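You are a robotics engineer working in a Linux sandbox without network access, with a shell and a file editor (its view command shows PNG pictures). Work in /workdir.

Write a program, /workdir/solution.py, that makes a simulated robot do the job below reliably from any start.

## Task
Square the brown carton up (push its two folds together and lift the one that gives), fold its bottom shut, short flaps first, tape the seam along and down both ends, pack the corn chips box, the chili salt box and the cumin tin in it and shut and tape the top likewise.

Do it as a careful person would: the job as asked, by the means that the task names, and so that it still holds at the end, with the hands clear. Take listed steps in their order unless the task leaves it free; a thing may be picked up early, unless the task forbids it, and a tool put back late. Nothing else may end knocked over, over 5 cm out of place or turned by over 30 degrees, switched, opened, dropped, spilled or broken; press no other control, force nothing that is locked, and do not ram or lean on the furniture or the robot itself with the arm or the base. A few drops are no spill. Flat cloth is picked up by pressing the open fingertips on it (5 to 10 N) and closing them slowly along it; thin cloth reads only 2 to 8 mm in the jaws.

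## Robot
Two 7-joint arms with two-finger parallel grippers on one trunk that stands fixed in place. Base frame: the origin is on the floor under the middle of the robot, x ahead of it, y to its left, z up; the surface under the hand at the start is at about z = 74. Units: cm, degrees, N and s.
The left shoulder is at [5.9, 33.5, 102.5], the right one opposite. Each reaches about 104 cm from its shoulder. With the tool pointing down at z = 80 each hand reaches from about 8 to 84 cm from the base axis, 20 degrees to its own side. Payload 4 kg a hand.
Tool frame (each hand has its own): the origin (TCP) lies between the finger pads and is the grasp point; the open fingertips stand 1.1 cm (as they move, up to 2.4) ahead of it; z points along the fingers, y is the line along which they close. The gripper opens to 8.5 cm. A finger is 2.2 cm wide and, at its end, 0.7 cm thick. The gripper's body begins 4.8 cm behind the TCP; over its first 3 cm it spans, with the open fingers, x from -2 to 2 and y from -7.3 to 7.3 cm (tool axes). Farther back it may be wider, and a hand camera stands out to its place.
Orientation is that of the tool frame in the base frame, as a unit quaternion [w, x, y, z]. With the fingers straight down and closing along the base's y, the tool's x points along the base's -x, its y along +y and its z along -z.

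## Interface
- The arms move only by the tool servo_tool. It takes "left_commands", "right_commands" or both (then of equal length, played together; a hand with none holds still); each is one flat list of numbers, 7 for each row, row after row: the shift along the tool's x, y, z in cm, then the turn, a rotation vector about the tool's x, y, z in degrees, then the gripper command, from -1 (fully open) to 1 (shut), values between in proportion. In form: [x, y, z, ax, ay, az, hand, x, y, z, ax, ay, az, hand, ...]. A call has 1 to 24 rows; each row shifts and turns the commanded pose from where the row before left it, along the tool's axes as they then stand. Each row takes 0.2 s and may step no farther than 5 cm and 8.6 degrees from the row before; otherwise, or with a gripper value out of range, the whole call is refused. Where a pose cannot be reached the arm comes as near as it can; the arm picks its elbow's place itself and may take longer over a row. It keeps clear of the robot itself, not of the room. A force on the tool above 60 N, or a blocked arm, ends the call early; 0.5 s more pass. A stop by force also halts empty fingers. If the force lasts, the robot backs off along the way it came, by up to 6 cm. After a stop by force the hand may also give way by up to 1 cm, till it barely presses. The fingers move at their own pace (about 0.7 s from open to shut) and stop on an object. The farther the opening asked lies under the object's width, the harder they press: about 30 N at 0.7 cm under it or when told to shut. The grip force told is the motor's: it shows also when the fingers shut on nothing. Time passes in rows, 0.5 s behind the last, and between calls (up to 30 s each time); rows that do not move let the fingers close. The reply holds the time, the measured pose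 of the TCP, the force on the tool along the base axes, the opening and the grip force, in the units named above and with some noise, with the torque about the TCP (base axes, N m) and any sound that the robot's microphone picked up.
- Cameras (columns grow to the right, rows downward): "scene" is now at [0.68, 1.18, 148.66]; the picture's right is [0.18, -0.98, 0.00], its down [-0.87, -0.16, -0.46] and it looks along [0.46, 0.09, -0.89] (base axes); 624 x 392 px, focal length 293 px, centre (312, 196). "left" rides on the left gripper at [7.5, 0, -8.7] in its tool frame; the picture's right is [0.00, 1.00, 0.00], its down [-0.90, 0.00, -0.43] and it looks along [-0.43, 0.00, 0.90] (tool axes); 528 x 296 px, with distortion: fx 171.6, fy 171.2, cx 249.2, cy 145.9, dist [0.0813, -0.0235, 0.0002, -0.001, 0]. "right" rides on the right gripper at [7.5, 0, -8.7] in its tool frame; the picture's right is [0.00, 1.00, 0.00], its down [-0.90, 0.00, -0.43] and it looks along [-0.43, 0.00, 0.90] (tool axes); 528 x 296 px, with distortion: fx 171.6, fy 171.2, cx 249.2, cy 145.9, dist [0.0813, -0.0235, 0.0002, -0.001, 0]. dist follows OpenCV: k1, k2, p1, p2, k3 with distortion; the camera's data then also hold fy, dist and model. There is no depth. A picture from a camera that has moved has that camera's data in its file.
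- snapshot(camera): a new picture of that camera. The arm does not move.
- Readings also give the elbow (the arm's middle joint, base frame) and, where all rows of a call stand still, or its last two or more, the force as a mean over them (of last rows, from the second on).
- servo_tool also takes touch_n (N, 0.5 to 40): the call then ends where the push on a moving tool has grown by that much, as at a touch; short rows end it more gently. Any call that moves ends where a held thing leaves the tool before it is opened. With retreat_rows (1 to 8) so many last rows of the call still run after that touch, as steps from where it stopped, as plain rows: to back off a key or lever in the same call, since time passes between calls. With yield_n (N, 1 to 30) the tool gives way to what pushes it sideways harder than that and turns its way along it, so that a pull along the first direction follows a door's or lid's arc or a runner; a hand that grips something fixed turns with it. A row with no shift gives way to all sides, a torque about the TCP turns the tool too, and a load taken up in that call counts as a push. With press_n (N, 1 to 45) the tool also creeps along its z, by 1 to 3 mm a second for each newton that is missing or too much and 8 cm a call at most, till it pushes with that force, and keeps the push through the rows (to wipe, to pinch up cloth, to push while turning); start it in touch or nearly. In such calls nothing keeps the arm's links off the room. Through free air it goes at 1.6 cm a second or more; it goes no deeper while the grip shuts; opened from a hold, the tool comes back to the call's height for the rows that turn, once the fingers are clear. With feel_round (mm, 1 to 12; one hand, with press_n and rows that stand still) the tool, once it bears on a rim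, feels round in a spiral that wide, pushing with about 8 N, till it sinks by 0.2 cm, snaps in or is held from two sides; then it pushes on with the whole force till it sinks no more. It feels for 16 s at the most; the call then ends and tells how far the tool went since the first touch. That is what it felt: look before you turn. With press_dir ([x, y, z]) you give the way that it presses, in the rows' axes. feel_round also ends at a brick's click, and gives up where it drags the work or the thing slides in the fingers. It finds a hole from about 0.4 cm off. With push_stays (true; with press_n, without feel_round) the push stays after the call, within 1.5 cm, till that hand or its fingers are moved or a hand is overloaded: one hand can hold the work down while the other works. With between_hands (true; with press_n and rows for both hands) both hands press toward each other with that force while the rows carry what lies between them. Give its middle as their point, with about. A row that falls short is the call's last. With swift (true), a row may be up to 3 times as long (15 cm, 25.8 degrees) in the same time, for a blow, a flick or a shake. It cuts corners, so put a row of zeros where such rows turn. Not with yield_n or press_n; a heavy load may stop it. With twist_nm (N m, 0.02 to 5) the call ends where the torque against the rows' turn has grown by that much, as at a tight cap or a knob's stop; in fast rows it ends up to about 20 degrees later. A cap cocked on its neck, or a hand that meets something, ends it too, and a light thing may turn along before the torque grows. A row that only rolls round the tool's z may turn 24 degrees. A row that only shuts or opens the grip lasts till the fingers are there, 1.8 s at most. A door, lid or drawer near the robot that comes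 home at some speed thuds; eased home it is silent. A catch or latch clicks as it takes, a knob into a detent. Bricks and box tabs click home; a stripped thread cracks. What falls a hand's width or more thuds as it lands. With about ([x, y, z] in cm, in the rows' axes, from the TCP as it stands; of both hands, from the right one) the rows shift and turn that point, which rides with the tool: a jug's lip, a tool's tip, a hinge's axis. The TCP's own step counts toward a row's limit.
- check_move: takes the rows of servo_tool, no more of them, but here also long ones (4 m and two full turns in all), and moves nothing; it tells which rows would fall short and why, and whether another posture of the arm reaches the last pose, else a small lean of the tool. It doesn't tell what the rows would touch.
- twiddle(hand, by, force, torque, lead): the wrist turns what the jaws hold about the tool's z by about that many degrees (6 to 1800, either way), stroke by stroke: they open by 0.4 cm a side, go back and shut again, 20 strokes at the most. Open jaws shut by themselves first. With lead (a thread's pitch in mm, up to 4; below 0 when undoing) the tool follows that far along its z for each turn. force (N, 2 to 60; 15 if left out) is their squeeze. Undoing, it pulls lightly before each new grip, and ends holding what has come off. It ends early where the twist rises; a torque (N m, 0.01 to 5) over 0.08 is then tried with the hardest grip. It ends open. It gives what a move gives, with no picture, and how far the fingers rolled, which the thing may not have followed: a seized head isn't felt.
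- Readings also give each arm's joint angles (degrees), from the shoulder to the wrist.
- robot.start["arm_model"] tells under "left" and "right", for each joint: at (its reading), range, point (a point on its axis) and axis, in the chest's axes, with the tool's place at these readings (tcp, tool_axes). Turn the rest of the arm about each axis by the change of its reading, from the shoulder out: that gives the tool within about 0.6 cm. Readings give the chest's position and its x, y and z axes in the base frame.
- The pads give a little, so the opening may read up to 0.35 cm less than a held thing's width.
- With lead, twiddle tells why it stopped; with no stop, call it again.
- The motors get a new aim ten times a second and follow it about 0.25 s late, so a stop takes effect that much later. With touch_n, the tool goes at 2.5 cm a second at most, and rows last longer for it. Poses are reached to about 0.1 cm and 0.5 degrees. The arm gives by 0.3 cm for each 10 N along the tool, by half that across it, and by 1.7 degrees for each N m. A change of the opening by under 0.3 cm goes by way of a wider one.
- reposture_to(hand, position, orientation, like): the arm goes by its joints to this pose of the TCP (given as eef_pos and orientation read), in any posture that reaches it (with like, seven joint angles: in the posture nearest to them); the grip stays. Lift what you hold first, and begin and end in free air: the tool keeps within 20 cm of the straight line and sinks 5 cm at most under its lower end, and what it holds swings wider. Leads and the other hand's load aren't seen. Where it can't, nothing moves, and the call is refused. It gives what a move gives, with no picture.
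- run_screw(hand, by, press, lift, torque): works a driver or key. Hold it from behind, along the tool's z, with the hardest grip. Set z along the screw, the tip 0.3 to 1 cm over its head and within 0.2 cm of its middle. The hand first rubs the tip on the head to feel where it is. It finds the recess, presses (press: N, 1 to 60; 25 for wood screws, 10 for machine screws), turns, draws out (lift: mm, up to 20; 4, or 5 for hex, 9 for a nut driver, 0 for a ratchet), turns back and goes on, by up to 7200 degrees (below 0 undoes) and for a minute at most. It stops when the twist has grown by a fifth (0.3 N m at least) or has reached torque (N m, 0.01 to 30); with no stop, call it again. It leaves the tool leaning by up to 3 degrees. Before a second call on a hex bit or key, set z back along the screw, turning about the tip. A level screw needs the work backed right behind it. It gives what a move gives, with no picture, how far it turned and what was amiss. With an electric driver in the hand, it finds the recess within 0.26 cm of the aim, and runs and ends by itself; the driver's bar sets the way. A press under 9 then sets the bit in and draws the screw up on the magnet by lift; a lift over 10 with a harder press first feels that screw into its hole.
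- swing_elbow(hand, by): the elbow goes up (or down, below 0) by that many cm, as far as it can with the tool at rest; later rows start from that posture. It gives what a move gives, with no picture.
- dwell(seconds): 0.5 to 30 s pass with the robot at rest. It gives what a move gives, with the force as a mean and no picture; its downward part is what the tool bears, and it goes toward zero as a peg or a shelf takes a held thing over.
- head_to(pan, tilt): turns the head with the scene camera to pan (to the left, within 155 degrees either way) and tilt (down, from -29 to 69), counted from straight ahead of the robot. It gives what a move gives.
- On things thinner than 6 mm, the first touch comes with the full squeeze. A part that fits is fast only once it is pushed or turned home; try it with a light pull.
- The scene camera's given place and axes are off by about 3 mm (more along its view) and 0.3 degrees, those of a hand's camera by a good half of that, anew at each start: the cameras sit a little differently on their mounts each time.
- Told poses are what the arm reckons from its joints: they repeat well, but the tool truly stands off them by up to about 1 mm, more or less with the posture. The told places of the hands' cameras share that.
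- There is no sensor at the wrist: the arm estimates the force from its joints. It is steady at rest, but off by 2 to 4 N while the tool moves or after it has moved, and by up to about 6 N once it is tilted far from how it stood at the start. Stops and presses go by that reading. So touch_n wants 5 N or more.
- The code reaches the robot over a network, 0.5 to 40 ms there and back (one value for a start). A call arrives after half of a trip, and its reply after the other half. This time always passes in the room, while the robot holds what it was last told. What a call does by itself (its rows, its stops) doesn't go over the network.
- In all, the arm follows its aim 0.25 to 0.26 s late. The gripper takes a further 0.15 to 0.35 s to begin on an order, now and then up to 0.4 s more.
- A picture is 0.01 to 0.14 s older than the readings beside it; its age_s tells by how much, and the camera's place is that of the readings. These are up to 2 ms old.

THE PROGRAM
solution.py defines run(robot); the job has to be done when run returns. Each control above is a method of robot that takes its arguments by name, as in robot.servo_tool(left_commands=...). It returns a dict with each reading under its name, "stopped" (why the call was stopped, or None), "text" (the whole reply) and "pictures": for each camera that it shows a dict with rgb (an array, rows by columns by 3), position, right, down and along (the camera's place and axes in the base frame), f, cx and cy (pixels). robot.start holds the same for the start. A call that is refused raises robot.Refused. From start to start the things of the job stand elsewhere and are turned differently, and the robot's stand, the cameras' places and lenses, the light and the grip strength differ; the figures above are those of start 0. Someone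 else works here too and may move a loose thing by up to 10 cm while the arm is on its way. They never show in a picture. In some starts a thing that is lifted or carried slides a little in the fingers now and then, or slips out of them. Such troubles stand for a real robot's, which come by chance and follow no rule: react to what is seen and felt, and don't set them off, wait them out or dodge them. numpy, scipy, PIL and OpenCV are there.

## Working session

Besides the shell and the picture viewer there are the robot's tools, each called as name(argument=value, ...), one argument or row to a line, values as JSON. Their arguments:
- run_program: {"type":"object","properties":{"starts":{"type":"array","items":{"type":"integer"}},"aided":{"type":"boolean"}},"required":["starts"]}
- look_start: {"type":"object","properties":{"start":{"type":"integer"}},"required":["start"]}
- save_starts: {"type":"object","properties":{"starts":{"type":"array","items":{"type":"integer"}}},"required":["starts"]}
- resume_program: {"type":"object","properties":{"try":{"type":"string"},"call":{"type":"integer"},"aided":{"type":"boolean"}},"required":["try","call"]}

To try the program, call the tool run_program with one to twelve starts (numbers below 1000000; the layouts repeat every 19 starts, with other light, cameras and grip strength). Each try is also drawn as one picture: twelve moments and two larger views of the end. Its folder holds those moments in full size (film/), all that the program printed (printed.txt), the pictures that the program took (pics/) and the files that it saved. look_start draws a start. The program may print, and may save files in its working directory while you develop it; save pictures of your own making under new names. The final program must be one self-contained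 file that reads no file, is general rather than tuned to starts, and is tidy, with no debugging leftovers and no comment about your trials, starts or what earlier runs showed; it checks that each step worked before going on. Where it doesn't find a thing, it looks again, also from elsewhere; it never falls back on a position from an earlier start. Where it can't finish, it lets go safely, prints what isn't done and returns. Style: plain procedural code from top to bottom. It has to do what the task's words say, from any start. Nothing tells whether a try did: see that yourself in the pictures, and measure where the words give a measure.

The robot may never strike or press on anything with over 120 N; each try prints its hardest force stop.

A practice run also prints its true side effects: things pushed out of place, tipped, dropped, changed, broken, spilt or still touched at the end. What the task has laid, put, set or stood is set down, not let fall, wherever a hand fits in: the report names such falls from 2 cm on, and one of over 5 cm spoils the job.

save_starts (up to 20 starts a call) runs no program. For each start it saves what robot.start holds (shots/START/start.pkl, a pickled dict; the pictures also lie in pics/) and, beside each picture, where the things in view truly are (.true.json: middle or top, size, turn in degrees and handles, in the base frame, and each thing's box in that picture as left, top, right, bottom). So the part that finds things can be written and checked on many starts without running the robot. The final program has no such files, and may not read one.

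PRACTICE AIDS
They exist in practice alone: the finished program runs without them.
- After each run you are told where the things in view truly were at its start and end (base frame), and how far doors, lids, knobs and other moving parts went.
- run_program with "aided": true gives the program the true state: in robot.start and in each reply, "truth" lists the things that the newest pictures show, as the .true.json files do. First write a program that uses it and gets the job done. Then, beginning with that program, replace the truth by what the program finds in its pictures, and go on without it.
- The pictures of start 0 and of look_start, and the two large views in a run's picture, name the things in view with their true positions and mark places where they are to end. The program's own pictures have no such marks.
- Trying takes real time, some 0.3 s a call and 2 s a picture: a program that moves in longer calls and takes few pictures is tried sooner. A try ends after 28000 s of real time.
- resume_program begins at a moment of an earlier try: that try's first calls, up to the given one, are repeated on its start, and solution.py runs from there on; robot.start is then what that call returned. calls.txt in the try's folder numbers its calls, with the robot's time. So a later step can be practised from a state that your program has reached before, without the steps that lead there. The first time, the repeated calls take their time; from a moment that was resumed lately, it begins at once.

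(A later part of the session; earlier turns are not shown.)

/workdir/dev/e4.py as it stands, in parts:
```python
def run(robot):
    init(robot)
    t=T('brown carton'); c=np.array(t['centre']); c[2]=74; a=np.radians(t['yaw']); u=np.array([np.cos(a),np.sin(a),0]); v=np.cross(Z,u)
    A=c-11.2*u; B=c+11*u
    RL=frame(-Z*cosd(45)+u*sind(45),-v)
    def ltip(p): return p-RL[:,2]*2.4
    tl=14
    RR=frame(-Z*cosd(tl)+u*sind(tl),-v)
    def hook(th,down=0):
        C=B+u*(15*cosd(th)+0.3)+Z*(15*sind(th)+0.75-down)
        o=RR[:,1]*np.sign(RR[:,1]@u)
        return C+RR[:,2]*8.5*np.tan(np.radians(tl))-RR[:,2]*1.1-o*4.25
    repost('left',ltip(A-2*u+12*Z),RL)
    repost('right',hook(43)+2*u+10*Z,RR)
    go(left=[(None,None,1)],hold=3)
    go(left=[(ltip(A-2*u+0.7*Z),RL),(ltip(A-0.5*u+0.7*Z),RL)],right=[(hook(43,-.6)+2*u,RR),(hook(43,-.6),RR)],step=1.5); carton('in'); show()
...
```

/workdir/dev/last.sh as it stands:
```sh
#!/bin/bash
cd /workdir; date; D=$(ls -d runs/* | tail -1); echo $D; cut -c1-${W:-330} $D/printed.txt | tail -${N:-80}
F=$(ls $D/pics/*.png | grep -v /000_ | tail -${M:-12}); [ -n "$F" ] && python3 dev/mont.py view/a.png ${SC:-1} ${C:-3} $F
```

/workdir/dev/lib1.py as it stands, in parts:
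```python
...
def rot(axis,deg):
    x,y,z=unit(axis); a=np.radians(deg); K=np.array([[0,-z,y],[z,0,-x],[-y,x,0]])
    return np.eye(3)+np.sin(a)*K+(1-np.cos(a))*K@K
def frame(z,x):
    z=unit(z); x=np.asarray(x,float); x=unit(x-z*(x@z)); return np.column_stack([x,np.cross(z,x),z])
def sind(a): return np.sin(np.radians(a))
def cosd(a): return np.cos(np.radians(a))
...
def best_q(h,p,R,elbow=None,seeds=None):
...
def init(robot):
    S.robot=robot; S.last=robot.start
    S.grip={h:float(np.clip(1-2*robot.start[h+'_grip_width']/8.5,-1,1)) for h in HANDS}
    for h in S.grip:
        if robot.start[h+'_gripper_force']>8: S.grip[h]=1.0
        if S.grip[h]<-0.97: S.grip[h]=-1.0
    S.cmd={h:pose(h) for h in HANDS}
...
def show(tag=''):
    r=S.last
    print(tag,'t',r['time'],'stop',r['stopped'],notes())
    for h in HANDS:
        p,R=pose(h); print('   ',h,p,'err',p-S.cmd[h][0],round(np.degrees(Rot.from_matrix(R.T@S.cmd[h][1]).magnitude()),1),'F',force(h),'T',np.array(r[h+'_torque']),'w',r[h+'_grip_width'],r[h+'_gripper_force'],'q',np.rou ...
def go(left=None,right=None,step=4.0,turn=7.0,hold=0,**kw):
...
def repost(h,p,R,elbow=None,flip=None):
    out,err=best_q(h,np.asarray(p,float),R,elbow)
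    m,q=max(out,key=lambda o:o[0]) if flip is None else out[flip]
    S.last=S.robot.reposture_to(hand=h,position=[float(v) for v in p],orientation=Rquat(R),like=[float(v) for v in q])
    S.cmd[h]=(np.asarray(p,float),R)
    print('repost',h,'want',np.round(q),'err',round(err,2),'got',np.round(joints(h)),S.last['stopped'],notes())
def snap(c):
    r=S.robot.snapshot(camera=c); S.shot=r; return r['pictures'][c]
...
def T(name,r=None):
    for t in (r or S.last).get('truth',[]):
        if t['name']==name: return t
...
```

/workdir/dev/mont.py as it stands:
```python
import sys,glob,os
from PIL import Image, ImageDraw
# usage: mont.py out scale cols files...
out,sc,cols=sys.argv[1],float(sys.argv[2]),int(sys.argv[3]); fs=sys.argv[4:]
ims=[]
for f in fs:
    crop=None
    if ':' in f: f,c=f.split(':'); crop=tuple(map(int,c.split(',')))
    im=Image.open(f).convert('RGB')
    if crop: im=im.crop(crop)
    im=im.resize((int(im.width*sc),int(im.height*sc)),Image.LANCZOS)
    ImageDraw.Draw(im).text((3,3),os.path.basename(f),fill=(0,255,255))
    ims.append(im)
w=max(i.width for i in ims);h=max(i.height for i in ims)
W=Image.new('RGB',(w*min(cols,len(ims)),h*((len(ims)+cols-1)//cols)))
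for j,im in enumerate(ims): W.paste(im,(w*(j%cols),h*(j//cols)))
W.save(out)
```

resume_program(
  try="006_start0",
  call=29,
  aided=true,
)

```text
start 0: the program ran to its end; ended at 135 s after 25 calls; force stops 0; side effects: none; picture: runs/007_start0/film.png
truly, at the start (base frame, cm): brown carton middle [39.3, -9.0, 74.2], turned -102.0 degrees; corn chips box middle [27.6, 12.2, 76.0], turned -76.0 degrees; brown carton inside top [35.0, -8.1, 81.8], turned -102.0 degrees; chili salt box middle [40.7, 17.2, 75.8], turned 5.0 degrees; cumin tin middle [50.2, 10.6, 75.9], turned -141.0 degrees; brown carton back top flap middle [44.9, -25.5, 75.1], turned to 0.0 degrees (shut 90.0, open 0.0); brown carton back wall middle [36.2, -23.7, 75.1], turned to 178.0 degrees (shut 90.0, open 0.0); brown carton front top flap middle [48.0, -10.9, 74.2], turned to 0.0 degrees (shut 90.0, open 0.0); brown carton left top flap middle [48.4, -7.4, 74.8], turned to 0.0 degrees (shut 90.0, open 0.0); brown carton left wall middle [40.1, -5.6, 74.8], turned to 2.0 degrees (shut 90.0, open 0.0); brown carton back bottom flap middle [27.5, -21.8, 75.1], turned to 0.0 degrees (shut 90.0, open 0.0); brown carton front bottom flap middle [30.7, -7.2, 74.2], turned to 0.0 degrees (shut 90.0, open 0.0); red tape gun middle [47.4, -52.3, 76.9], turned 25.0 degrees; carton leaflet middle [75.8, -6.7, 87.3], turned -99.0 degrees; brown carton left bottom flap middle [31.8, -3.8, 74.8], turned to 0.0 degrees (shut 90.0, open 0.0)
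truly, at the end (base frame, cm): brown carton middle [39.4, -8.9, 74.2], turned -102.0 degrees; corn chips box middle [27.6, 12.2, 76.0], turned -76.0 degrees; brown carton inside top [35.1, -7.9, 81.8], turned -102.0 degrees; chili salt box middle [40.7, 17.7, 75.8], turned 9.0 degrees; cumin tin middle [50.2, 10.6, 75.9], turned -141.0 degrees; brown carton back wall middle [36.6, -22.1, 81.1], turned to 154.1 degrees (shut 90.0, open 0.0); brown carton back bottom flap middle [27.9, -20.2, 81.1], turned to 0.0 degrees (shut 90.0, open 0.0); brown carton back top flap middle [45.3, -23.9, 81.1], turned to 0.0 degrees (shut 90.0, open 0.0); brown carton right bottom flap middle [27.4, -24.5, 77.5], turned to -0.0 degrees (shut 90.0, open 0.0); brown carton left wall middle [40.3, -4.6, 77.8], turned to 25.9 degrees (shut 90.0, open 0.0); brown carton front bottom flap middle [30.7, -7.0, 74.2], turned to 0.1 degrees (shut 90.0, open 0.0); brown carton front top flap middle [48.1, -10.7, 74.2], turned to 0.5 degrees (shut 90.0, open 0.0); brown carton left bottom flap middle [32.0, -2.9, 77.8], turned to 0.0 degrees (shut 90.0, open 0.0); brown carton left top flap middle [48.6, -6.4, 77.8], turned to 0.0 degrees (shut 90.0, open 0.0); red tape gun middle [47.4, -52.3, 76.9], turned 25.0 degrees; carton leaflet middle [75.8, -6.7, 87.3], turned -99.0 degrees
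truly, parts that move: brown carton back top flap turns from 90 (shut) to 0 (open) degrees: 0 at the start, 0 to 0 on the way, 0 at the end; brown carton back wall turns from 90 (shut) to 0 (open) degrees: 178 at the start, 110.6 to 178 on the way, 154.1 at the end; brown carton front top flap turns from 90 (shut) to 0 (open) degrees: 0 at the start, 0 to 0.5 on the way, 0.5 at the end; brown carton left top flap turns from 90 (shut) to 0 (open) degrees: 0 at the start, 0 to 0 on the way, 0 at the end; brown carton left wall turns from 90 (shut) to 0 (open) degrees: 2 at the start, 2 to 69.4 on the way, 25.9 at the end; brown carton back bottom flap turns from 90 (shut) to 0 (open) degrees: 0 at the start, 0 to 0 on the way, 0 at the end; brown carton front bottom flap turns from 90 (shut) to 0 (open) degrees: 0 at the start, 0 to 0.1 on the way, 0.1 at the end; brown carton left bottom flap turns from 90 (shut) to 0 (open) degrees: 0 at the start, 0 to 0 on the way, 0 at the end
 123  57  68  87] el [ 34. -45. 132.]
55 t107.8 c [39.4, -8.9, 74.2] yaw -102.0 tilt 0 | bF0 bK0 bL0 bR-0 tF0 tK0 tL0 tR-0 wK154 wL26 wR26 | FL [-1.8  1.3  0. ] FR [ 0.  -0.3 -1.8] 
70 t109.6 c [39.4, -8.9, 74.2] yaw -102.0 tilt 0 | bF0 bK0 bL0 bR-0 tF0 tK0 tL0 tR-0 wK154 wL26 wR26 | FL [-1.8  0.8 -0.2] FR [ 0.4 -0.5 -1.9] 
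85 t111.3 c [39.4, -8.9, 74.2] yaw -102.0 tilt 0 | bF0 bK0 bL0 bR-0 tF0 tK0 tL0 tR-0 wK154 wL26 wR26 | FL [-1.2 -0.5 -0.8] FR [ 1.1 -0.6 -2.1] 
97 t112.8 c [39.4, -8.9, 74.2] yaw -102.0 tilt 0 | bF0 bK0 bL0 bR-0 tF0 tK0 tL0 tR-0 wK154 wL26 wR26 | FL [-0.7  0.2 -1.5] FR [ 2.5  1.1 -2.1] 
press t114.0 c [39.4, -8.9, 74.2] yaw -102.0 tilt 0 | bF0 bK0 bL0 bR-0 tF0 tK0 tL0 tR-0 wK154 wL26 wR26 | FL [-0.7  0.4 -0.9] FR [ 0.7  2.6 -1.5] 
left off t117.0 c [39.4, -8.9, 74.2] yaw -102.0 tilt 0 | bF0 bK0 bL0 bR-0 tF0 tK0 tL0 tR-0 wK154 wL26 wR26 | FL [-1.3  0.5 -1. ] FR [ 0.1  2.1 -2.4] 
110 t118.4 c [39.4, -8.9, 74.2] yaw -102.0 tilt 0 | bF0 bK0 bL0 bR-0 tF0 tK0 tL0 tR-0 wK154 wL26 wR26 | FL [-0.6  0.4 -1.7] FR [ 0.3 -0.7 -2.9] 
120 t119.7 c [39.4, -8.9, 74.2] yaw -102.0 tilt 0 | bF0 bK0 bL0 bR-0 tF0 tK0 tL0 tR-0 wK154 wL26 wR26 | FL [-1.1  0.  -0.6] FR [ 1.1  0.7 -1.2] 
130 t121.0 c [39.4, -8.9, 74.2] yaw -102.0 tilt 0 | bF0 bK0 bL0 bR-0 tF0 tK0 tL0 tR-0 wK154 wL26 wR26 | FL [-1.5  0.   0.5] FR [0.6 1.4 0.2] 
120 t122.4 c [39.4, -8.9, 74.2] yaw -102.0 tilt 0 | bF0 bK0 bL0 bR-0 tF0 tK0 tL0 tR-0 wK154 wL26 wR26 | FL [-1.6  0.6 -0.1] FR [ 1.7  1.3 -0.5] 
110 t123.8 c [39.4, -8.9, 74.2] yaw -102.0 tilt 0 | bF0 bK0 bL0 bR-0 tF0 tK0 tL0 tR-0 wK154 wL26 wR26 | FL [-1.1  0.7  0.8] FR [ 1.2  2.1 -3. ] 
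100 t125.1 c [39.4, -8.9, 74.2] yaw -102.0 tilt 0 | bF0 bK0 bL0 bR-0 tF0 tK0 tL0 tR-0 wK154 wL26 wR26 | FL [-0.3  0.2  0.3] FR [ 2.   2.5 -1.3] 
90 t126.4 c [39.4, -8.9, 74.2] yaw -102.0 tilt 0 | bF0 bK0 bL0 bR-0 tF0 tK0 tL0 tR-0 wK154 wL26 wR26 | FL [-0.9  1.3 -0.5] FR [ 2.3  2.9 -2. ] 
80 t127.8 c [39.4, -8.9, 74.2] yaw -102.0 tilt 0 | bF0 bK0 bL0 bR-0 tF0 tK0 tL0 tR-0 wK154 wL26 wR26 | FL [-1.5  1.  -0.1] FR [ 1.7  1.6 -1.7] 
70 t129.3 c [39.4, -8.9, 74.2] yaw -102.0 tilt 0 | bF0 bK0 bL0 bR-0 tF0 tK0 tL0 tR-0 wK154 wL26 wR26 | FL [-1.6  0.6 -0.4] FR [ 1.7  1.  -1.2] 
off t131.2 c [39.4, -8.9, 74.2] yaw -102.0 tilt 0 | bF0 bK0 bL0 bR-0 tF0 tK0 tL0 tR-0 wK154 wL26 wR26 | FL [-1.5  0.1 -0.3] FR [ 1.5  1.4 -1.1] 
off t134.8 c [39.4, -8.9, 74.2] yaw -102.0 tilt 0 | bF0 bK0 bL0 bR-0 tF0 tK0 tL0 tR-0 wK154 wL26 wR26 | FL [-1.1 -0.5 -0.1] FR [ 2.   0.6 -1.4]
```

```bash
N=30 SC=1.5 C=2 /workdir/dev/last.sh
```

```text
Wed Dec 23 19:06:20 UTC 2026
runs/007_start0
repost left want [-27.  52. -56. 111. 171. -32.   5.] err 0.0 got [-26.  50. -53. 111. 166. -32.  10.] None []
repost right want [-34.  38. -83. 117.  45.  79.  99.] err 0.0 got [-34.  38. -82. 117.  45.  78. 100.] None []
in t106.3 c [39.4, -8.9, 74.2] yaw -102.0 tilt 0 | bF0 bK0 bL0 bR-0 tF0 tK0 tL0 tR-0 wK154 wL26 wR26 | FL [-2.1  1.4  0.3] FR [ 0.8 -0.9 -1.3] 
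 t 106.3 stop None []
    left [42.18  4.11 76.35] err [-0.01  0.01 -0.05] 0.1 F [-2.1  1.4  0.3] T [-0.31 -0.17  0.3 ] w 0.0 24.3 q [-16  61 -40 112 149 -21  34] el [ 41.  44. 123.]
    right [ 35.57 -26.95  83.55] err [-0.01  0.04 -0.01] 0.2 F [ 0.8 -0.9 -1.3] T [ 0.08 -0.05  0.08] w 8.53 0.1 q [-22  47 -69 123  57  68  87] el [ 34. -45. 132.]
55 t107.8 c [39.4, -8.9, 74.2] yaw -102.0 tilt 0 | bF0 bK0 bL0 bR-0 tF0 tK0 tL0 tR-0 wK154 wL26 wR26 | FL [-1.8  1.3  0. ] FR [ 0.  -0.3 -1.8] 
70 t109.6 c [39.4, -8.9, 74.2] yaw -102.0 tilt 0 | bF0 bK0 bL0 bR-0 tF0 tK0 tL0 tR-0 wK154 wL26 wR26 | FL [-1.8  0.8 -0.2] FR [ 0.4 -0.5 -1.9] 
85 t111.3 c [39.4, -8.9, 74.2] yaw -102.0 tilt 0 | bF0 bK0 bL0 bR-0 tF0 tK0 tL0 tR-0 wK154 wL26 wR26 | FL [-1.2 -0.5 -0.8] FR [ 1.1 -0.6 -2.1] 
97 t112.8 c [39.4, -8.9, 74.2] yaw -102.0 tilt 0 | bF0 bK0 bL0 bR-0 tF0 tK0 tL0 tR-0 wK154 wL26 wR26 | FL [-0.7  0.2 -1.5] FR [ 2.5  1.1 -2.1] 
press t114.0 c [39.4, -8.9, 74.2] yaw -102.0 tilt 0 | bF0 bK0 bL0 bR-0 tF0 tK0 tL0 tR-0 wK154 wL26 wR26 | FL [-0.7  0.4 -0.9] FR [ 0.7  2.6 -1.5] 
left off t117.0 c [39.4, -8.9, 74.2] yaw -102.0 tilt 0 | bF0 bK0 bL0 bR-0 tF0 tK0 tL0 tR-0 wK154 wL26 wR26 | FL [-1.3  0.5 -1. ] FR [ 0.1  2.1 -2.4] 
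110 t118.4 c [39.4, -8.9, 74.2] yaw -102.0 tilt 0 | bF0 bK0 bL0 bR-0 tF0 tK0 tL0 tR-0 wK154 wL26 wR26 | FL [-0.6  0.4 -1.7] FR [ 0.3 -0.7 -2.9] 
120 t119.7 c [39.4, -8.9, 74.2] yaw -102.0 tilt 0 | bF0 bK0 bL0 bR-0 tF0 tK0 tL0 tR-0 wK154 wL26 wR26 | FL [-1.1  0.  -0.6] FR [ 1.1  0.7 -1.2] 
130 t121.0 c [39.4, -8.9, 74.2] yaw -102.0 tilt 0 | bF0 bK0 bL0 bR-0 tF0 tK0 tL0 tR-0 wK154 wL26 wR26 | FL [-1.5  0.   0.5] FR [0.6 1.4 0.2] 
120 t122.4 c [39.4, -8.9, 74.2] yaw -102.0 tilt 0 | bF0 bK0 bL0 bR-0 tF0 tK0 tL0 tR-0 wK154 wL26 wR26 | FL [-1.6  0.6 -0.1] FR [ 1.7  1.3 -0.5] 
110 t123.8 c [39.4, -8.9, 74.2] yaw -102.0 tilt 0 | bF0 bK0 bL0 bR-0 tF0 tK0 tL0 tR-0 wK154 wL26 wR26 | FL [-1.1  0.7  0.8] FR [ 1.2  2.1 -3. ] 
100 t125.1 c [39.4, -8.9, 74.2] yaw -102.0 tilt 0 | bF0 bK0 bL0 bR-0 tF0 tK0 tL0 tR-0 wK154 wL26 wR26 | FL [-0.3  0.2  0.3] FR [ 2.   2.5 -1.3] 
90 t126.4 c [39.4, -8.9, 74.2] yaw -102.0 tilt 0 | bF0 bK0 bL0 bR-0 tF0 tK0 tL0 tR-0 wK154 wL26 wR26 | FL [-0.9  1.3 -0.5] FR [ 2.3  2.9 -2. ] 
80 t127.8 c [39.4, -8.9, 74.2] yaw -102.0 tilt 0 | bF0 bK0 bL0 bR-0 tF0 tK0 tL0 tR-0 wK154 wL26 wR26 | FL [-1.5  1.  -0.1] FR [ 1.7  1.6 -1.7] 
70 t129.3 c [39.4, -8.9, 74.2] yaw -102.0 tilt 0 | bF0 bK0 bL0 bR-0 tF0 tK0 tL0 tR-0 wK154 wL26 wR26 | FL [-1.6  0.6 -0.4] FR [ 1.7  1.  -1.2] 
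off t131.2 c [39.4, -8.9, 74.2] yaw -102.0 tilt 0 | bF0 bK0 bL0 bR-0 tF0 tK0 tL0 tR-0 wK154 wL26 wR26 | FL [-1.5  0.1 -0.3] FR [ 1.5  1.4 -1.1] 
off t134.8 c [39.4, -8.9, 74.2] yaw -102.0 tilt 0 | bF0 bK0 bL0 bR-0 tF0 tK0 tL0 tR-0 wK154 wL26 wR26 | FL [-1.1 -0.5 -0.1] FR [ 2.   0.6 -1.4] 
```

View /workdir/view/a.png

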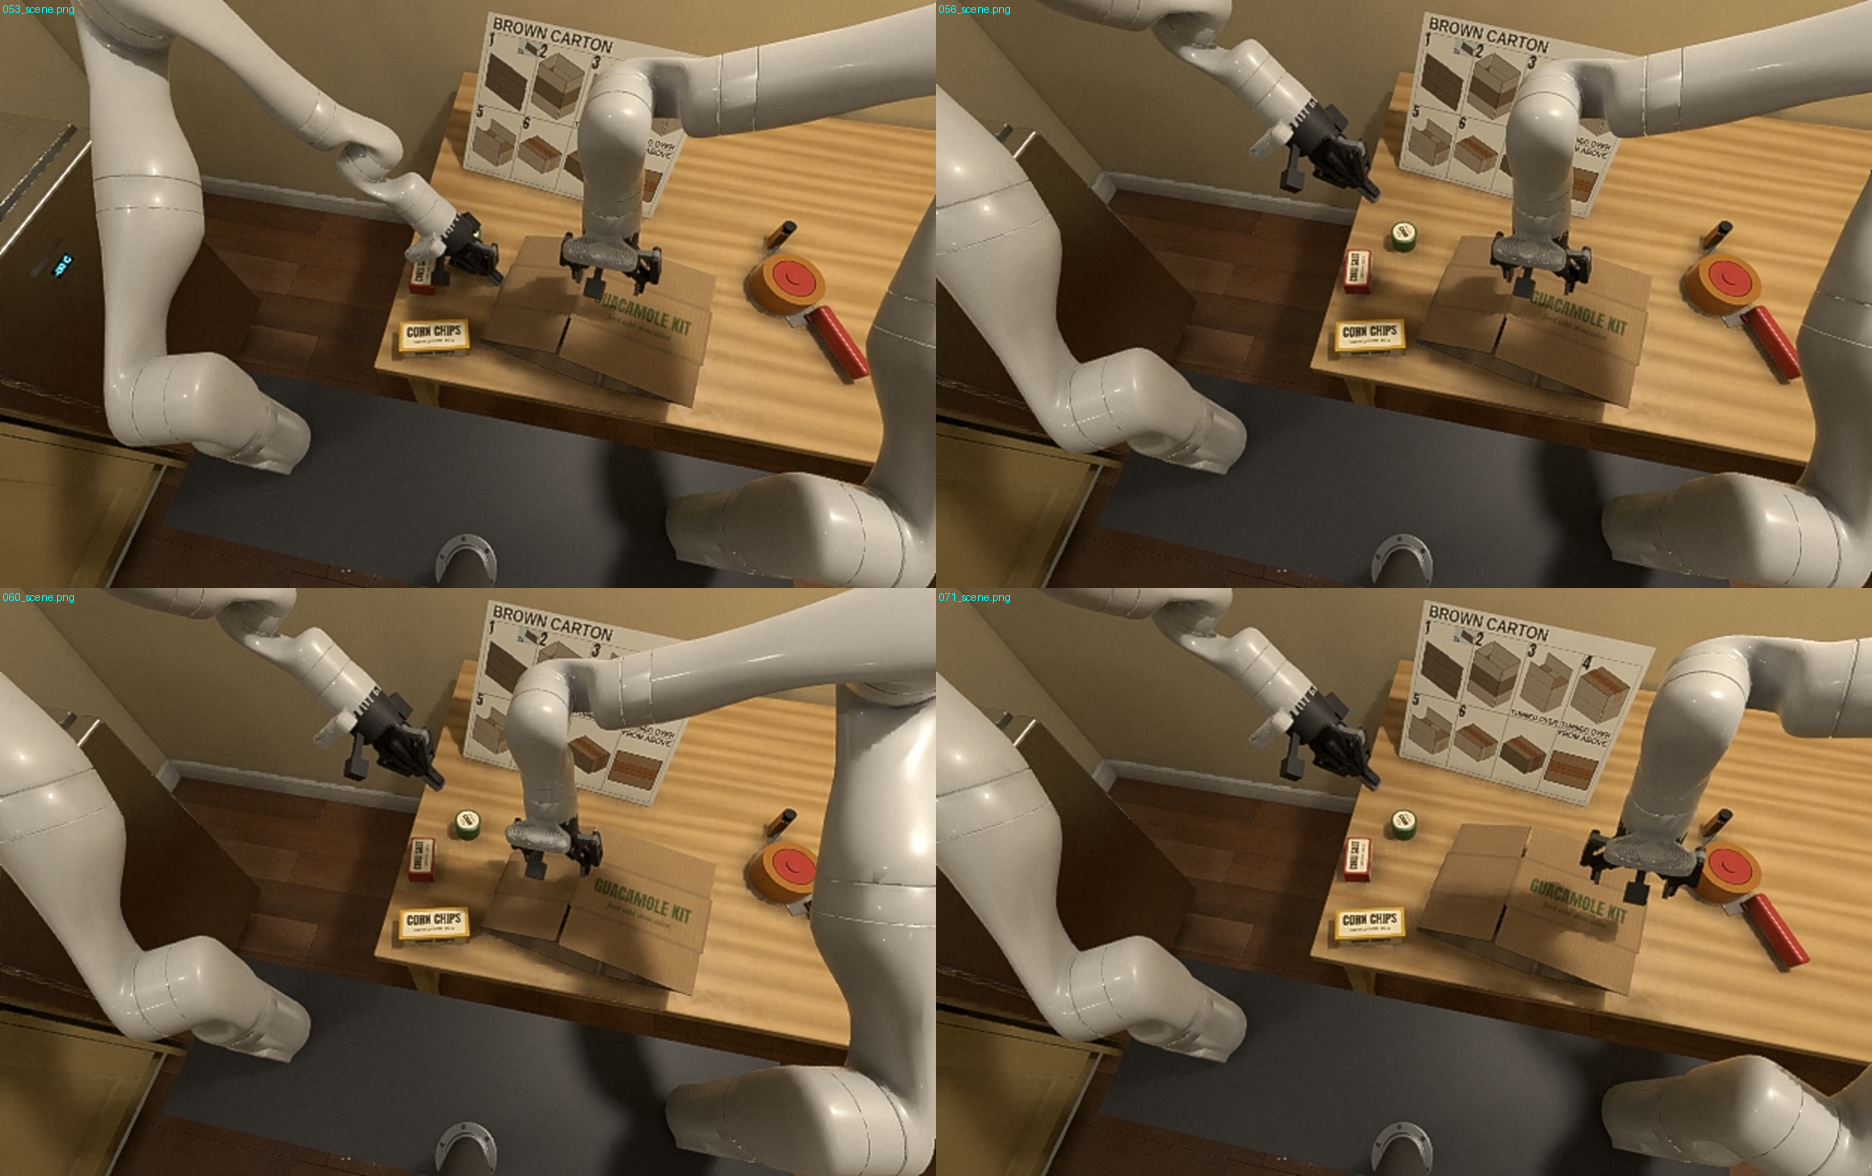

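```bash
cd /workdir; sed -i 's/RR=frame(-Z\*cosd(tl)+u\*sind(tl),-v)/RR=frame(-Z*cosd(tl)-u*sind(tl),-v)/; s/RL=frame(-Z\*cosd(45)+u\*sind(45),-v)/RL=frame(-Z*cosd(41)+u*sind(41),-v)/' dev/e4.py; cat dev/lib1.py dev/e4.py > solution.py
```

```text
(no output)
```

resume_program(
  try="006_start0",
  call=29,
  aided=true,
)

```text
start 0: the program ran to its end; ended at 128 s after 25 calls; force stops 0; side effects: none; picture: runs/008_start0/film.png
truly, at the start (base frame, cm): brown carton middle [39.3, -9.0, 74.2], turned -102.0 degrees; corn chips box middle [27.6, 12.2, 76.0], turned -76.0 degrees; brown carton inside top [35.0, -8.1, 81.8], turned -102.0 degrees; chili salt box middle [40.7, 17.2, 75.8], turned 5.0 degrees; cumin tin middle [50.2, 10.6, 75.9], turned -141.0 degrees; brown carton back top flap middle [44.9, -25.5, 75.1], turned to 0.0 degrees (shut 90.0, open 0.0); brown carton back wall middle [36.2, -23.7, 75.1], turned to 178.0 degrees (shut 90.0, open 0.0); brown carton front top flap middle [48.0, -10.9, 74.2], turned to 0.0 degrees (shut 90.0, open 0.0); brown carton left top flap middle [48.4, -7.4, 74.8], turned to 0.0 degrees (shut 90.0, open 0.0); brown carton left wall middle [40.1, -5.6, 74.8], turned to 2.0 degrees (shut 90.0, open 0.0); brown carton back bottom flap middle [27.5, -21.8, 75.1], turned to 0.0 degrees (shut 90.0, open 0.0); brown carton front bottom flap middle [30.7, -7.2, 74.2], turned to 0.0 degrees (shut 90.0, open 0.0); red tape gun middle [47.4, -52.3, 76.9], turned 25.0 degrees; carton leaflet middle [75.8, -6.7, 87.3], turned -99.0 degrees; brown carton left bottom flap middle [31.8, -3.8, 74.8], turned to 0.0 degrees (shut 90.0, open 0.0)
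truly, at the end (base frame, cm): brown carton middle [39.8, -7.4, 74.2], turned -102.0 degrees; corn chips box middle [27.1, 14.1, 76.0], turned -72.0 degrees; chili salt box middle [40.7, 17.2, 75.8], turned 5.0 degrees; cumin tin middle [50.2, 10.6, 75.9], turned -141.0 degrees; brown carton right wall middle [37.1, -20.5, 81.5], turned to 73.0 degrees (shut 90.0, open 0.0); brown carton back wall middle [38.9, -11.7, 88.9], turned to 107.0 degrees (shut 90.0, open 0.0); brown carton right bottom flap middle [28.8, -18.8, 81.5], turned to -0.0 degrees (shut 90.0, open 0.0); brown carton right top flap middle [45.4, -22.2, 81.5], turned to -0.0 degrees (shut 90.0, open 0.0); brown carton back bottom flap middle [30.2, -9.9, 88.9], turned to -0.2 degrees (shut 90.0, open 0.0); brown carton back top flap middle [47.6, -13.5, 88.9], turned to 0.0 degrees (shut 90.0, open 0.0); brown carton left wall middle [41.6, 1.4, 81.6], turned to 73.0 degrees (shut 90.0, open 0.0); brown carton left top flap middle [49.9, -0.3, 81.6], turned to 0.0 degrees (shut 90.0, open 0.0); brown carton left bottom flap middle [33.2, 3.0, 81.6], turned to 1.3 degrees (shut 90.0, open 0.0); brown carton front bottom flap middle [31.1, -5.6, 74.2], turned to 0.0 degrees (shut 90.0, open 0.0); brown carton front top flap middle [48.5, -9.2, 74.2], turned to 0.5 degrees (shut 90.0, open 0.0); red tape gun middle [47.4, -52.3, 76.9], turned 25.0 degrees
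truly, parts that move: brown carton back top flap turns from 90 (shut) to 0 (open) degrees: 0 at the start, 0 to 0 on the way, 0 at the end; brown carton back wall turns from 90 (shut) to 0 (open) degrees: 178 at the start, 47.3 to 178 on the way, 107 at the end; brown carton front top flap turns from 90 (shut) to 0 (open) degrees: 0 at the start, 0 to 0.5 on the way, 0.5 at the end; brown carton left top flap turns from 90 (shut) to 0 (open) degrees: 0 at the start, 0 to 0 on the way, 0 at the end; brown carton left wall turns from 90 (shut) to 0 (open) degrees: 2 at the start, 2 to 132.7 on the way, 73 at the end; brown carton back bottom flap turns from 90 (shut) to 0 (open) degrees: 0 at the start, -0.2 to 0 on the way, -0.2 at the end; brown carton front bottom flap turns from 90 (shut) to 0 (open) degrees: 0 at the start, 0 to 0.1 on the way, 0 at the end; brown carton left bottom flap turns from 90 (shut) to 0 (open) degrees: 0 at the start, 0 to 2.7 on the way, 1.3 at the end
44 108] el [ 22. -58. 132.]
55 t100.8 c [39.5, -8.6, 74.2] yaw -102.0 tilt 0 | bF0 bK0 bL0 bR-0 tF0 tK0 tL0 tR-0 wK126 wL54 wR54 | FL [-0.7  1.2 -0.6] FR [ 1.1 -0.4 -1.8] 
70 t102.5 c [39.5, -8.7, 74.2] yaw -102.0 tilt 0 | bF0 bK0 bL0 bR-0 tF0 tK0 tL0 tR-0 wK110 wL70 wR70 | FL [-2.   1.6 -0.9] FR [ 0.9 -2.  -1.2] 
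85 t104.2 c [39.4, -8.9, 74.2] yaw -102.0 tilt 0 | bF0 bK0 bL0 bR-0 tF0 tK0 tL0 tR-0 wK94 wL86 wR86 | FL [-1.8  1.2 -0.8] FR [ 1.8 -1.4 -0.9] 
97 t105.8 c [39.4, -9.2, 74.2] yaw -102.0 tilt 0 | bF0 bK0 bL0 bR-0 tF0 tK0 tL0 tR-0 wK80 wL100 wR100 | FL [-1.   5.3 -1.7] FR [ 1.2 -5.4  2.3] 
press t107.0 c [39.4, -9.2, 74.2] yaw -102.0 tilt 0 | bF0 bK0 bL0 bR-0 tF0 tK0 tL0 tR-0 wK77 wL103 wR103 | FL [ 1.3 13.7 -2.9] FR [-0.4 -9.   6.6] 
left off t109.9 c [39.4, -8.9, 74.2] yaw -102.0 tilt 0 | bF0 bK0 bL0 bR-0 tF0 tK0 tL0 tR-0 wK77 wL103 wR103 | FL [-1.4  0.  -1.4] FR [ 1.9 -0.5  2.2] 
110 t111.3 c [39.5, -8.5, 74.2] yaw -102.0 tilt 0 | bF0 bK0 bL0 bR-0 tF0 tK0 tL0 tR-0 wK67 wL113 wR113 | FL [-1.5 -0.7 -0.9] FR [ 1.4 -1.6  0.4] 
120 t112.6 c [39.6, -8.0, 74.2] yaw -102.0 tilt 0 | bF0 bK0 bL2 bR-0 tF0 tK0 tL0 tR-0 wK58 wL122 wR122 | FL [-0.9  0.2 -2. ] FR [ 1.6  0.4 -0.4] 
130 t114.0 c [39.7, -7.6, 74.2] yaw -101.0 tilt 0 | bF0 bK-0 bL3 bR-0 tF0 tK0 tL0 tR-0 wK47 wL133 wR133 | FL [-0.7  0.4 -1.3] FR [0.4 1.2 0.5] 
120 t115.3 c [39.8, -7.4, 74.2] yaw -102.0 tilt 0 | bF0 bK-0 bL1 bR-0 tF0 tK0 tL0 tR-0 wK59 wL121 wR121 | FL [-1.5  0.4 -1.9] FR [ 1.5  2.  -1.5] 
110 t116.7 c [39.8, -7.4, 74.2] yaw -102.0 tilt 0 | bF0 bK-0 bL1 bR-0 tF0 tK0 tL0 tR-0 wK69 wL111 wR111 | FL [-1.9  0.5 -2.6] FR [2.5 2.5 1.5] 
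100 t118.0 c [39.8, -7.4, 74.2] yaw -102.0 tilt 0 | bF0 bK-0 bL1 bR-0 tF0 tK0 tL0 tR-0 wK80 wL100 wR100 | FL [-2.   0.2 -1.7] FR [1.2 0.5 2.4] 
90 t119.4 c [39.8, -7.4, 74.2] yaw -102.0 tilt 0 | bF0 bK-0 bL1 bR-0 tF0 tK0 tL0 tR-0 wK95 wL85 wR85 | FL [-1.8  0.  -1.4] FR [ 0.6 -2.5 -0.4] 
80 t120.7 c [39.8, -7.4, 74.2] yaw -102.0 tilt 0 | bF0 bK-0 bL1 bR-0 tF0 tK0 tL0 tR-0 wK105 wL75 wR75 | FL [-1.6  0.2  0.3] FR [ 2.   1.3 -0.8] 
70 t122.2 c [39.8, -7.4, 74.2] yaw -102.0 tilt 0 | bF0 bK-0 bL1 bR-0 tF0 tK0 tL0 tR-0 wK107 wL73 wR73 | FL [-2.   0.3 -0.4] FR [ 1.7 -0.3 -0.6] 
off t124.2 c [39.8, -7.4, 74.2] yaw -102.0 tilt 0 | bF0 bK-0 bL1 bR-0 tF0 tK0 tL0 tR-0 wK107 wL73 wR73 | FL [-1.   1.  -0.2] FR [ 0.7  1.4 -1.6] 
off t127.7 c [39.8, -7.4, 74.2] yaw -102.0 tilt 0 | bF0 bK-0 bL1 bR-0 tF0 tK0 tL0 tR-0 wK107 wL73 wR73 | FL [-1.   1.1 -0.3] FR [ 1.7  1.8 -0.8]
```

```bash
N=30 SC=1 C=2 /workdir/dev/last.sh
```

```text
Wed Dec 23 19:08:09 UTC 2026
runs/008_start0
repost left want [-25.  50. -58. 110.  -1.  32. 175.] err 0.0 got [-27.  53. -62. 110.   7.  32. 168.] None []
repost right want [ -69.   42. -100.  122.   36.   60.  121.] err 0.0 got [ -68.   43. -100.  122.   37.   61.  119.] None []
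in t99.2 c [39.5, -8.8, 74.2] yaw -102.0 tilt 0 | bF0 bK0 bL0 bR-0 tF0 tK0 tL0 tR-0 wK137 wL43 wR43 | FL [-1.3  1.2  0.4] FR [-0.1 -0.9  0.5] 
 t 99.2 stop None []
    left [42.08  3.98 76.51] err [-0.08 -0.   -0.  ] 0.2 F [-1.3  1.2  0.4] T [-0.17  0.03  0.12] w 0.0 24.3 q [-23  69 -57 112  32  21 153] el [ 42.  49. 118.]
    right [ 35.71 -26.48  85.69] err [0.03 0.03 0.07] 0.2 F [-0.1 -0.9  0.5] T [0.2  0.14 0.32] w 8.53 0.1 q [-54  46 -81 131  52  44 108] el [ 22. -58. 132.]
55 t100.8 c [39.5, -8.6, 74.2] yaw -102.0 tilt 0 | bF0 bK0 bL0 bR-0 tF0 tK0 tL0 tR-0 wK126 wL54 wR54 | FL [-0.7  1.2 -0.6] FR [ 1.1 -0.4 -1.8] 
70 t102.5 c [39.5, -8.7, 74.2] yaw -102.0 tilt 0 | bF0 bK0 bL0 bR-0 tF0 tK0 tL0 tR-0 wK110 wL70 wR70 | FL [-2.   1.6 -0.9] FR [ 0.9 -2.  -1.2] 
85 t104.2 c [39.4, -8.9, 74.2] yaw -102.0 tilt 0 | bF0 bK0 bL0 bR-0 tF0 tK0 tL0 tR-0 wK94 wL86 wR86 | FL [-1.8  1.2 -0.8] FR [ 1.8 -1.4 -0.9] 
97 t105.8 c [39.4, -9.2, 74.2] yaw -102.0 tilt 0 | bF0 bK0 bL0 bR-0 tF0 tK0 tL0 tR-0 wK80 wL100 wR100 | FL [-1.   5.3 -1.7] FR [ 1.2 -5.4  2.3] 
press t107.0 c [39.4, -9.2, 74.2] yaw -102.0 tilt 0 | bF0 bK0 bL0 bR-0 tF0 tK0 tL0 tR-0 wK77 wL103 wR103 | FL [ 1.3 13.7 -2.9] FR [-0.4 -9.   6.6] 
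left off t109.9 c [39.4, -8.9, 74.2] yaw -102.0 tilt 0 | bF0 bK0 bL0 bR-0 tF0 tK0 tL0 tR-0 wK77 wL103 wR103 | FL [-1.4  0.  -1.4] FR [ 1.9 -0.5  2.2] 
110 t111.3 c [39.5, -8.5, 74.2] yaw -102.0 tilt 0 | bF0 bK0 bL0 bR-0 tF0 tK0 tL0 tR-0 wK67 wL113 wR113 | FL [-1.5 -0.7 -0.9] FR [ 1.4 -1.6  0.4] 
120 t112.6 c [39.6, -8.0, 74.2] yaw -102.0 tilt 0 | bF0 bK0 bL2 bR-0 tF0 tK0 tL0 tR-0 wK58 wL122 wR122 | FL [-0.9  0.2 -2. ] FR [ 1.6  0.4 -0.4] 
130 t114.0 c [39.7, -7.6, 74.2] yaw -101.0 tilt 0 | bF0 bK-0 bL3 bR-0 tF0 tK0 tL0 tR-0 wK47 wL133 wR133 | FL [-0.7  0.4 -1.3] FR [0.4 1.2 0.5] 
120 t115.3 c [39.8, -7.4, 74.2] yaw -102.0 tilt 0 | bF0 bK-0 bL1 bR-0 tF0 tK0 tL0 tR-0 wK59 wL121 wR121 | FL [-1.5  0.4 -1.9] FR [ 1.5  2.  -1.5] 
110 t116.7 c [39.8, -7.4, 74.2] yaw -102.0 tilt 0 | bF0 bK-0 bL1 bR-0 tF0 tK0 tL0 tR-0 wK69 wL111 wR111 | FL [-1.9  0.5 -2.6] FR [2.5 2.5 1.5] 
100 t118.0 c [39.8, -7.4, 74.2] yaw -102.0 tilt 0 | bF0 bK-0 bL1 bR-0 tF0 tK0 tL0 tR-0 wK80 wL100 wR100 | FL [-2.   0.2 -1.7] FR [1.2 0.5 2.4] 
90 t119.4 c [39.8, -7.4, 74.2] yaw -102.0 tilt 0 | bF0 bK-0 bL1 bR-0 tF0 tK0 tL0 tR-0 wK95 wL85 wR85 | FL [-1.8  0.  -1.4] FR [ 0.6 -2.5 -0.4] 
80 t120.7 c [39.8, -7.4, 74.2] yaw -102.0 tilt 0 | bF0 bK-0 bL1 bR-0 tF0 tK0 tL0 tR-0 wK105 wL75 wR75 | FL [-1.6  0.2  0.3] FR [ 2.   1.3 -0.8] 
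70 t122.2 c [39.8, -7.4, 74.2] yaw -102.0 tilt 0 | bF0 bK-0 bL1 bR-0 tF0 tK0 tL0 tR-0 wK107 wL73 wR73 | FL [-2.   0.3 -0.4] FR [ 1.7 -0.3 -0.6] 
off t124.2 c [39.8, -7.4, 74.2] yaw -102.0 tilt 0 | bF0 bK-0 bL1 bR-0 tF0 tK0 tL0 tR-0 wK107 wL73 wR73 | FL [-1.   1.  -0.2] FR [ 0.7  1.4 -1.6] 
off t127.7 c [39.8, -7.4, 74.2] yaw -102.0 tilt 0 | bF0 bK-0 bL1 bR-0 tF0 tK0 tL0 tR-0 wK107 wL73 wR73 | FL [-1.   1.1 -0.3] FR [ 1.7  1.8 -0.8] 
```

View /workdir/view/a.png

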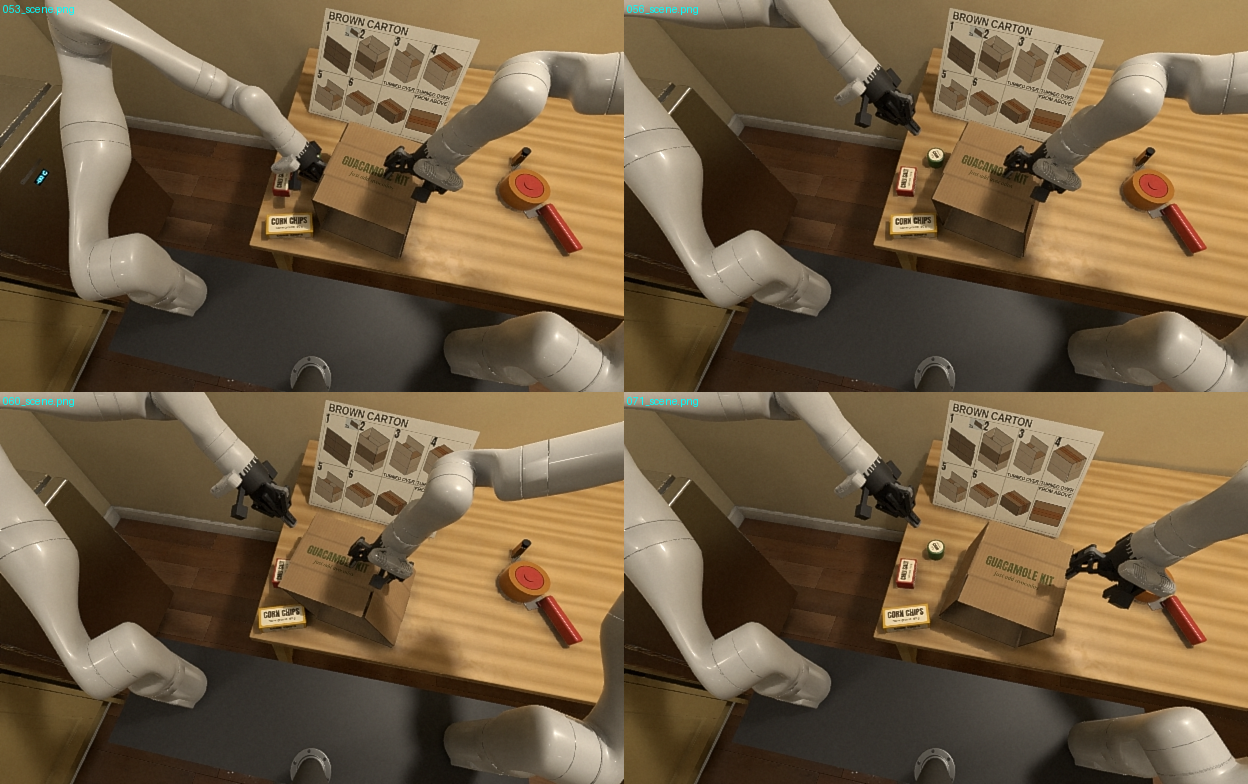

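```bash
cd /workdir; cat >> dev/lib1.py <<'EOF'
def lookat(cam,target,x):
    """tool pose that puts the hand camera at cam, looking at target, tool x roughly along x"""
    C=frame(np.asarray(target,float)-cam,x)
    R=C@rot(Y,25.5)
    return np.asarray(cam,float)-R@np.array([7.5,0,-8.7]),R
def gunframe(m,phi):
    a=-Z*cosd(phi)+m*sind(phi); b=-Z*sind(phi)-m*cosd(phi); return np.column_stack([a,b,np.cross(a,b)])
def gungrip(al,ga=-19.5,gw=0.0):
    return np.array([ga,3.25,gw]),frame([sind(al),0,-cosd(al)],[cosd(al),0,sind(al)])
EOF
cat > dev/t.py <<'EOF'
exec(open('/workdir/dev/lib1.py').read())
for al in(30,45):
  g,Rg=gungrip(al)
  for az in range(0,360,45):
    m=np.array([cosd(az),sind(az),0]); s=''
    for d,phi,h in((-12,0,12),(0,-25,18),(12,-55,5)):
        G=gunframe(m,phi); p=np.array([43,-12,74+h])+m*d+G@g; R=G@Rg
        out,err=best_q('right',p,R); mm,q=max(out,key=lambda o:o[0]); w=p-31*R[:,2]
        s+=f' | {err:.0f} m{mm:.0f} w{np.round(w)} q{np.round(q).astype(int)}'
    print(al,az,s)
EOF
python3 dev/t.py
```

```text
30 0  | 0 m-8 w[ 28.  15. 121.] q[  44   42  -38   82 -149 -125 -176] | 0 m-32 w[ 55.  15. 125.] q[ 39  64 -35  23  77 149  82] | 21 m-23 w[ 82.  15. 102.] q[ 39  80 -35  16  86 140 108]
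30 45  | 0 m16 w[ 13.  -4. 121.] q[ 30  21 -57 124  52 101  24] | 0 m-4 w[ 32.  15. 125.] q[ 41  43 -39  72  70 121  76] | 9 m-14 w[ 51.  34. 102.] q[ 60  95 -12 -12  85 123 143]
30 90  | 0 m-6 w[ 16. -27. 121.] q[ 116  -36   48  151  -87  -76 -118] | 0 m26 w[ 16.  -0. 125.] q[ 28  22 -58 112  79  91  81] | 0 m14 w[ 16.  27. 102.] q[ 69  64 -23  69  83 103 102]
30 135  | 0 m22 w[ 35. -42. 121.] q[ -73   42  -87  123   -1    7 -128] | 0 m3 w[ 16. -23. 125.] q[121 -31  44 142 -82 -54 -76] | 0 m12 w[ -3.  -4. 102.] q[108  43   1 133  91  73  63]
30 180  | 0 m58 w[ 58. -39. 121.] q[-36  50 -58  81 -22  59 -86] | 0 m20 w[ 31. -39. 125.] q[ -78   44 -104  125  -19   29  -77] | 7 m-177 w[  4. -39. 102.] q[  93 -111   23 -175   63   34 -161]
30 225  | 0 m8 w[ 73. -20. 121.] q[  1  65 -44  33 -19 109 -79] | 0 m31 w[ 54. -39. 125.] q[-44  45 -67  87 -20  86 -47] | 0 m26 w[ 35. -58. 102.] q[-62  50 -29 119 -18  78  32]
30 270  | 3 m-30 w[ 70.   3. 121.] q[  30   76 -146    1  -91 -147  112] | 0 m-17 w[ 70. -24. 125.] q[ -6  59 -48  43 -11 134 -32] | 0 m-13 w[ 70. -51. 102.] q[-28  73 -36  51   3 130  26]
30 315  | 0 m-29 w[ 51.  18. 121.] q[ 40  64 -35  33  10 146 -24] | 2 m-52 w[ 70.  -1. 125.] q[  29   73  -53   -4  -95 -169 -118] | 17 m-39 w[ 89. -20. 102.] q[  15   82  -66   -3  -85 -156  -91]
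45 0  | 0 m1 w[ 28.  10. 127.] q[ 36  35 -45  85  30 116   6] | 0 m-31 w[ 58.  10. 131.] q[ 36  62 -34  15  65 148  78] | 26 m-27 w[ 87.  10. 105.] q[  35   76  -54   11 -105 -144  -92]
45 45  | 0 m19 w[ 17.  -7. 127.] q[ -3  20 -86 119  50  98  35] | 0 m-5 w[ 38.  14. 131.] q[ 37  43 -41  61  62 122  82] | 16 m-20 w[ 59.  35. 105.] q[ 59  95  -4 -18  63 134 140]
45 90  | 0 m9 w[ 21. -27. 127.] q[111 -39  47 136  76  72  86] | 0 m24 w[ 21.   3. 131.] q[ 24  24 -60  99  67  93  94] | 0 m7 w[ 21.  32. 105.] q[ 69  69 -23  49  75 110 114]
45 135  | 0 m33 w[ 38. -38. 127.] q[ -67   42  -95  112 -142  -32    7] | 0 m20 w[ 17. -17. 131.] q[ -45   27 -125  125   77   62  123] | 0 m25 w[ -4.   4. 105.] q[102  40  -3 120  74  72  85]
45 180  | 0 m54 w[ 58. -34. 127.] q[ -32   47  -63   76   -2   63 -106] | 0 m23 w[ 28. -34. 131.] q[ -73   44 -120  122   27   36 -133] | 3 m-178 w[ -1. -34. 105.] q[ -10  -57  -16 -176   74  -50 -176]
45 225  | 0 m12 w[ 69. -17. 127.] q[  3  59 -46  35  -6 105 -81] | 0 m40 w[ 48. -38. 131.] q[-52  42 -81  92  -9  77 -58] | 0 m17 w[ 27. -59. 105.] q[-70  42 -28 128 -24  70  39]
45 270  | 0 m-24 w[ 65.   3. 127.] q[  33   68  160   -4  -19 -141  122] | 0 m-4 w[ 65. -27. 131.] q[ -14   51  -55   53  176 -121  150] | 0 m0 w[ 65. -56. 105.] q[-36  67 -36  61  -2 117  25]
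45 315  | 0 m-14 w[ 48.  14. 127.] q[ 36  54 -39  45  14 131 -23] | 0 m-45 w[ 69.  -7. 131.] q[ 23  66  28   2 -28 162  33] | 16 m-39 w[ 90. -28. 105.] q[  1  78 -98   9  88 156  54]
```

```bash
cd /workdir; cat > dev/e5.py <<'EOF'
def run(robot):
    init(robot)
    t=T('red tape gun'); a=np.radians(t['yaw']); ga=np.array([np.cos(a),np.sin(a),0]); gb=np.cross(Z,ga)
    G0=np.column_stack([ga,gb,Z]); o=np.array(t['centre'])+14.15*ga-5.05*gb
    g,Rg=gungrip(40,-19.0,0.3)
    def hand(o,G): return (o+G@g,G@Rg)
    p,R=hand(o,G0)
    repost('right',p+15*Z,R)
    go(right=[(p+6*Z,R,-0.3),(p,R)],step=2); show('at'); snap('right')
    go(right=[(None,None,1)],hold=5); show('grip'); snap('right')
    go(right=[(p+10*Z,R)],step=1.5,hold=3); show('lift'); print(T('red tape gun')); snap('right')
    m=np.array([cosd(205),sind(205),0])
    o1=np.array([50,-25,92])
    go(right=[hand(o1,gunframe(m,-25))],step=2.5,turn=5,hold=3); show('up'); print(T('red tape gun')); snap('right')
    G=gunframe(m,-25)
    print('want centre',o1+G@np.array([-14.15,5.05,0]))
    snap('scene')
    side=-G[:,2]
    print('w',G[:,2])
    p,R=lookat(o1+side*19+2*Z,o1+2*Z,Z); repost('left',p,R); show('look'); snap('left')
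    p,R=lookat(o1+side*13-m*13+2*Z,o1+2*Z,Z); go(left=[(p,R)]); show('look'); snap('left')
EOF
cat dev/lib1.py dev/e5.py > solution.py
```

```text
(no output)
```

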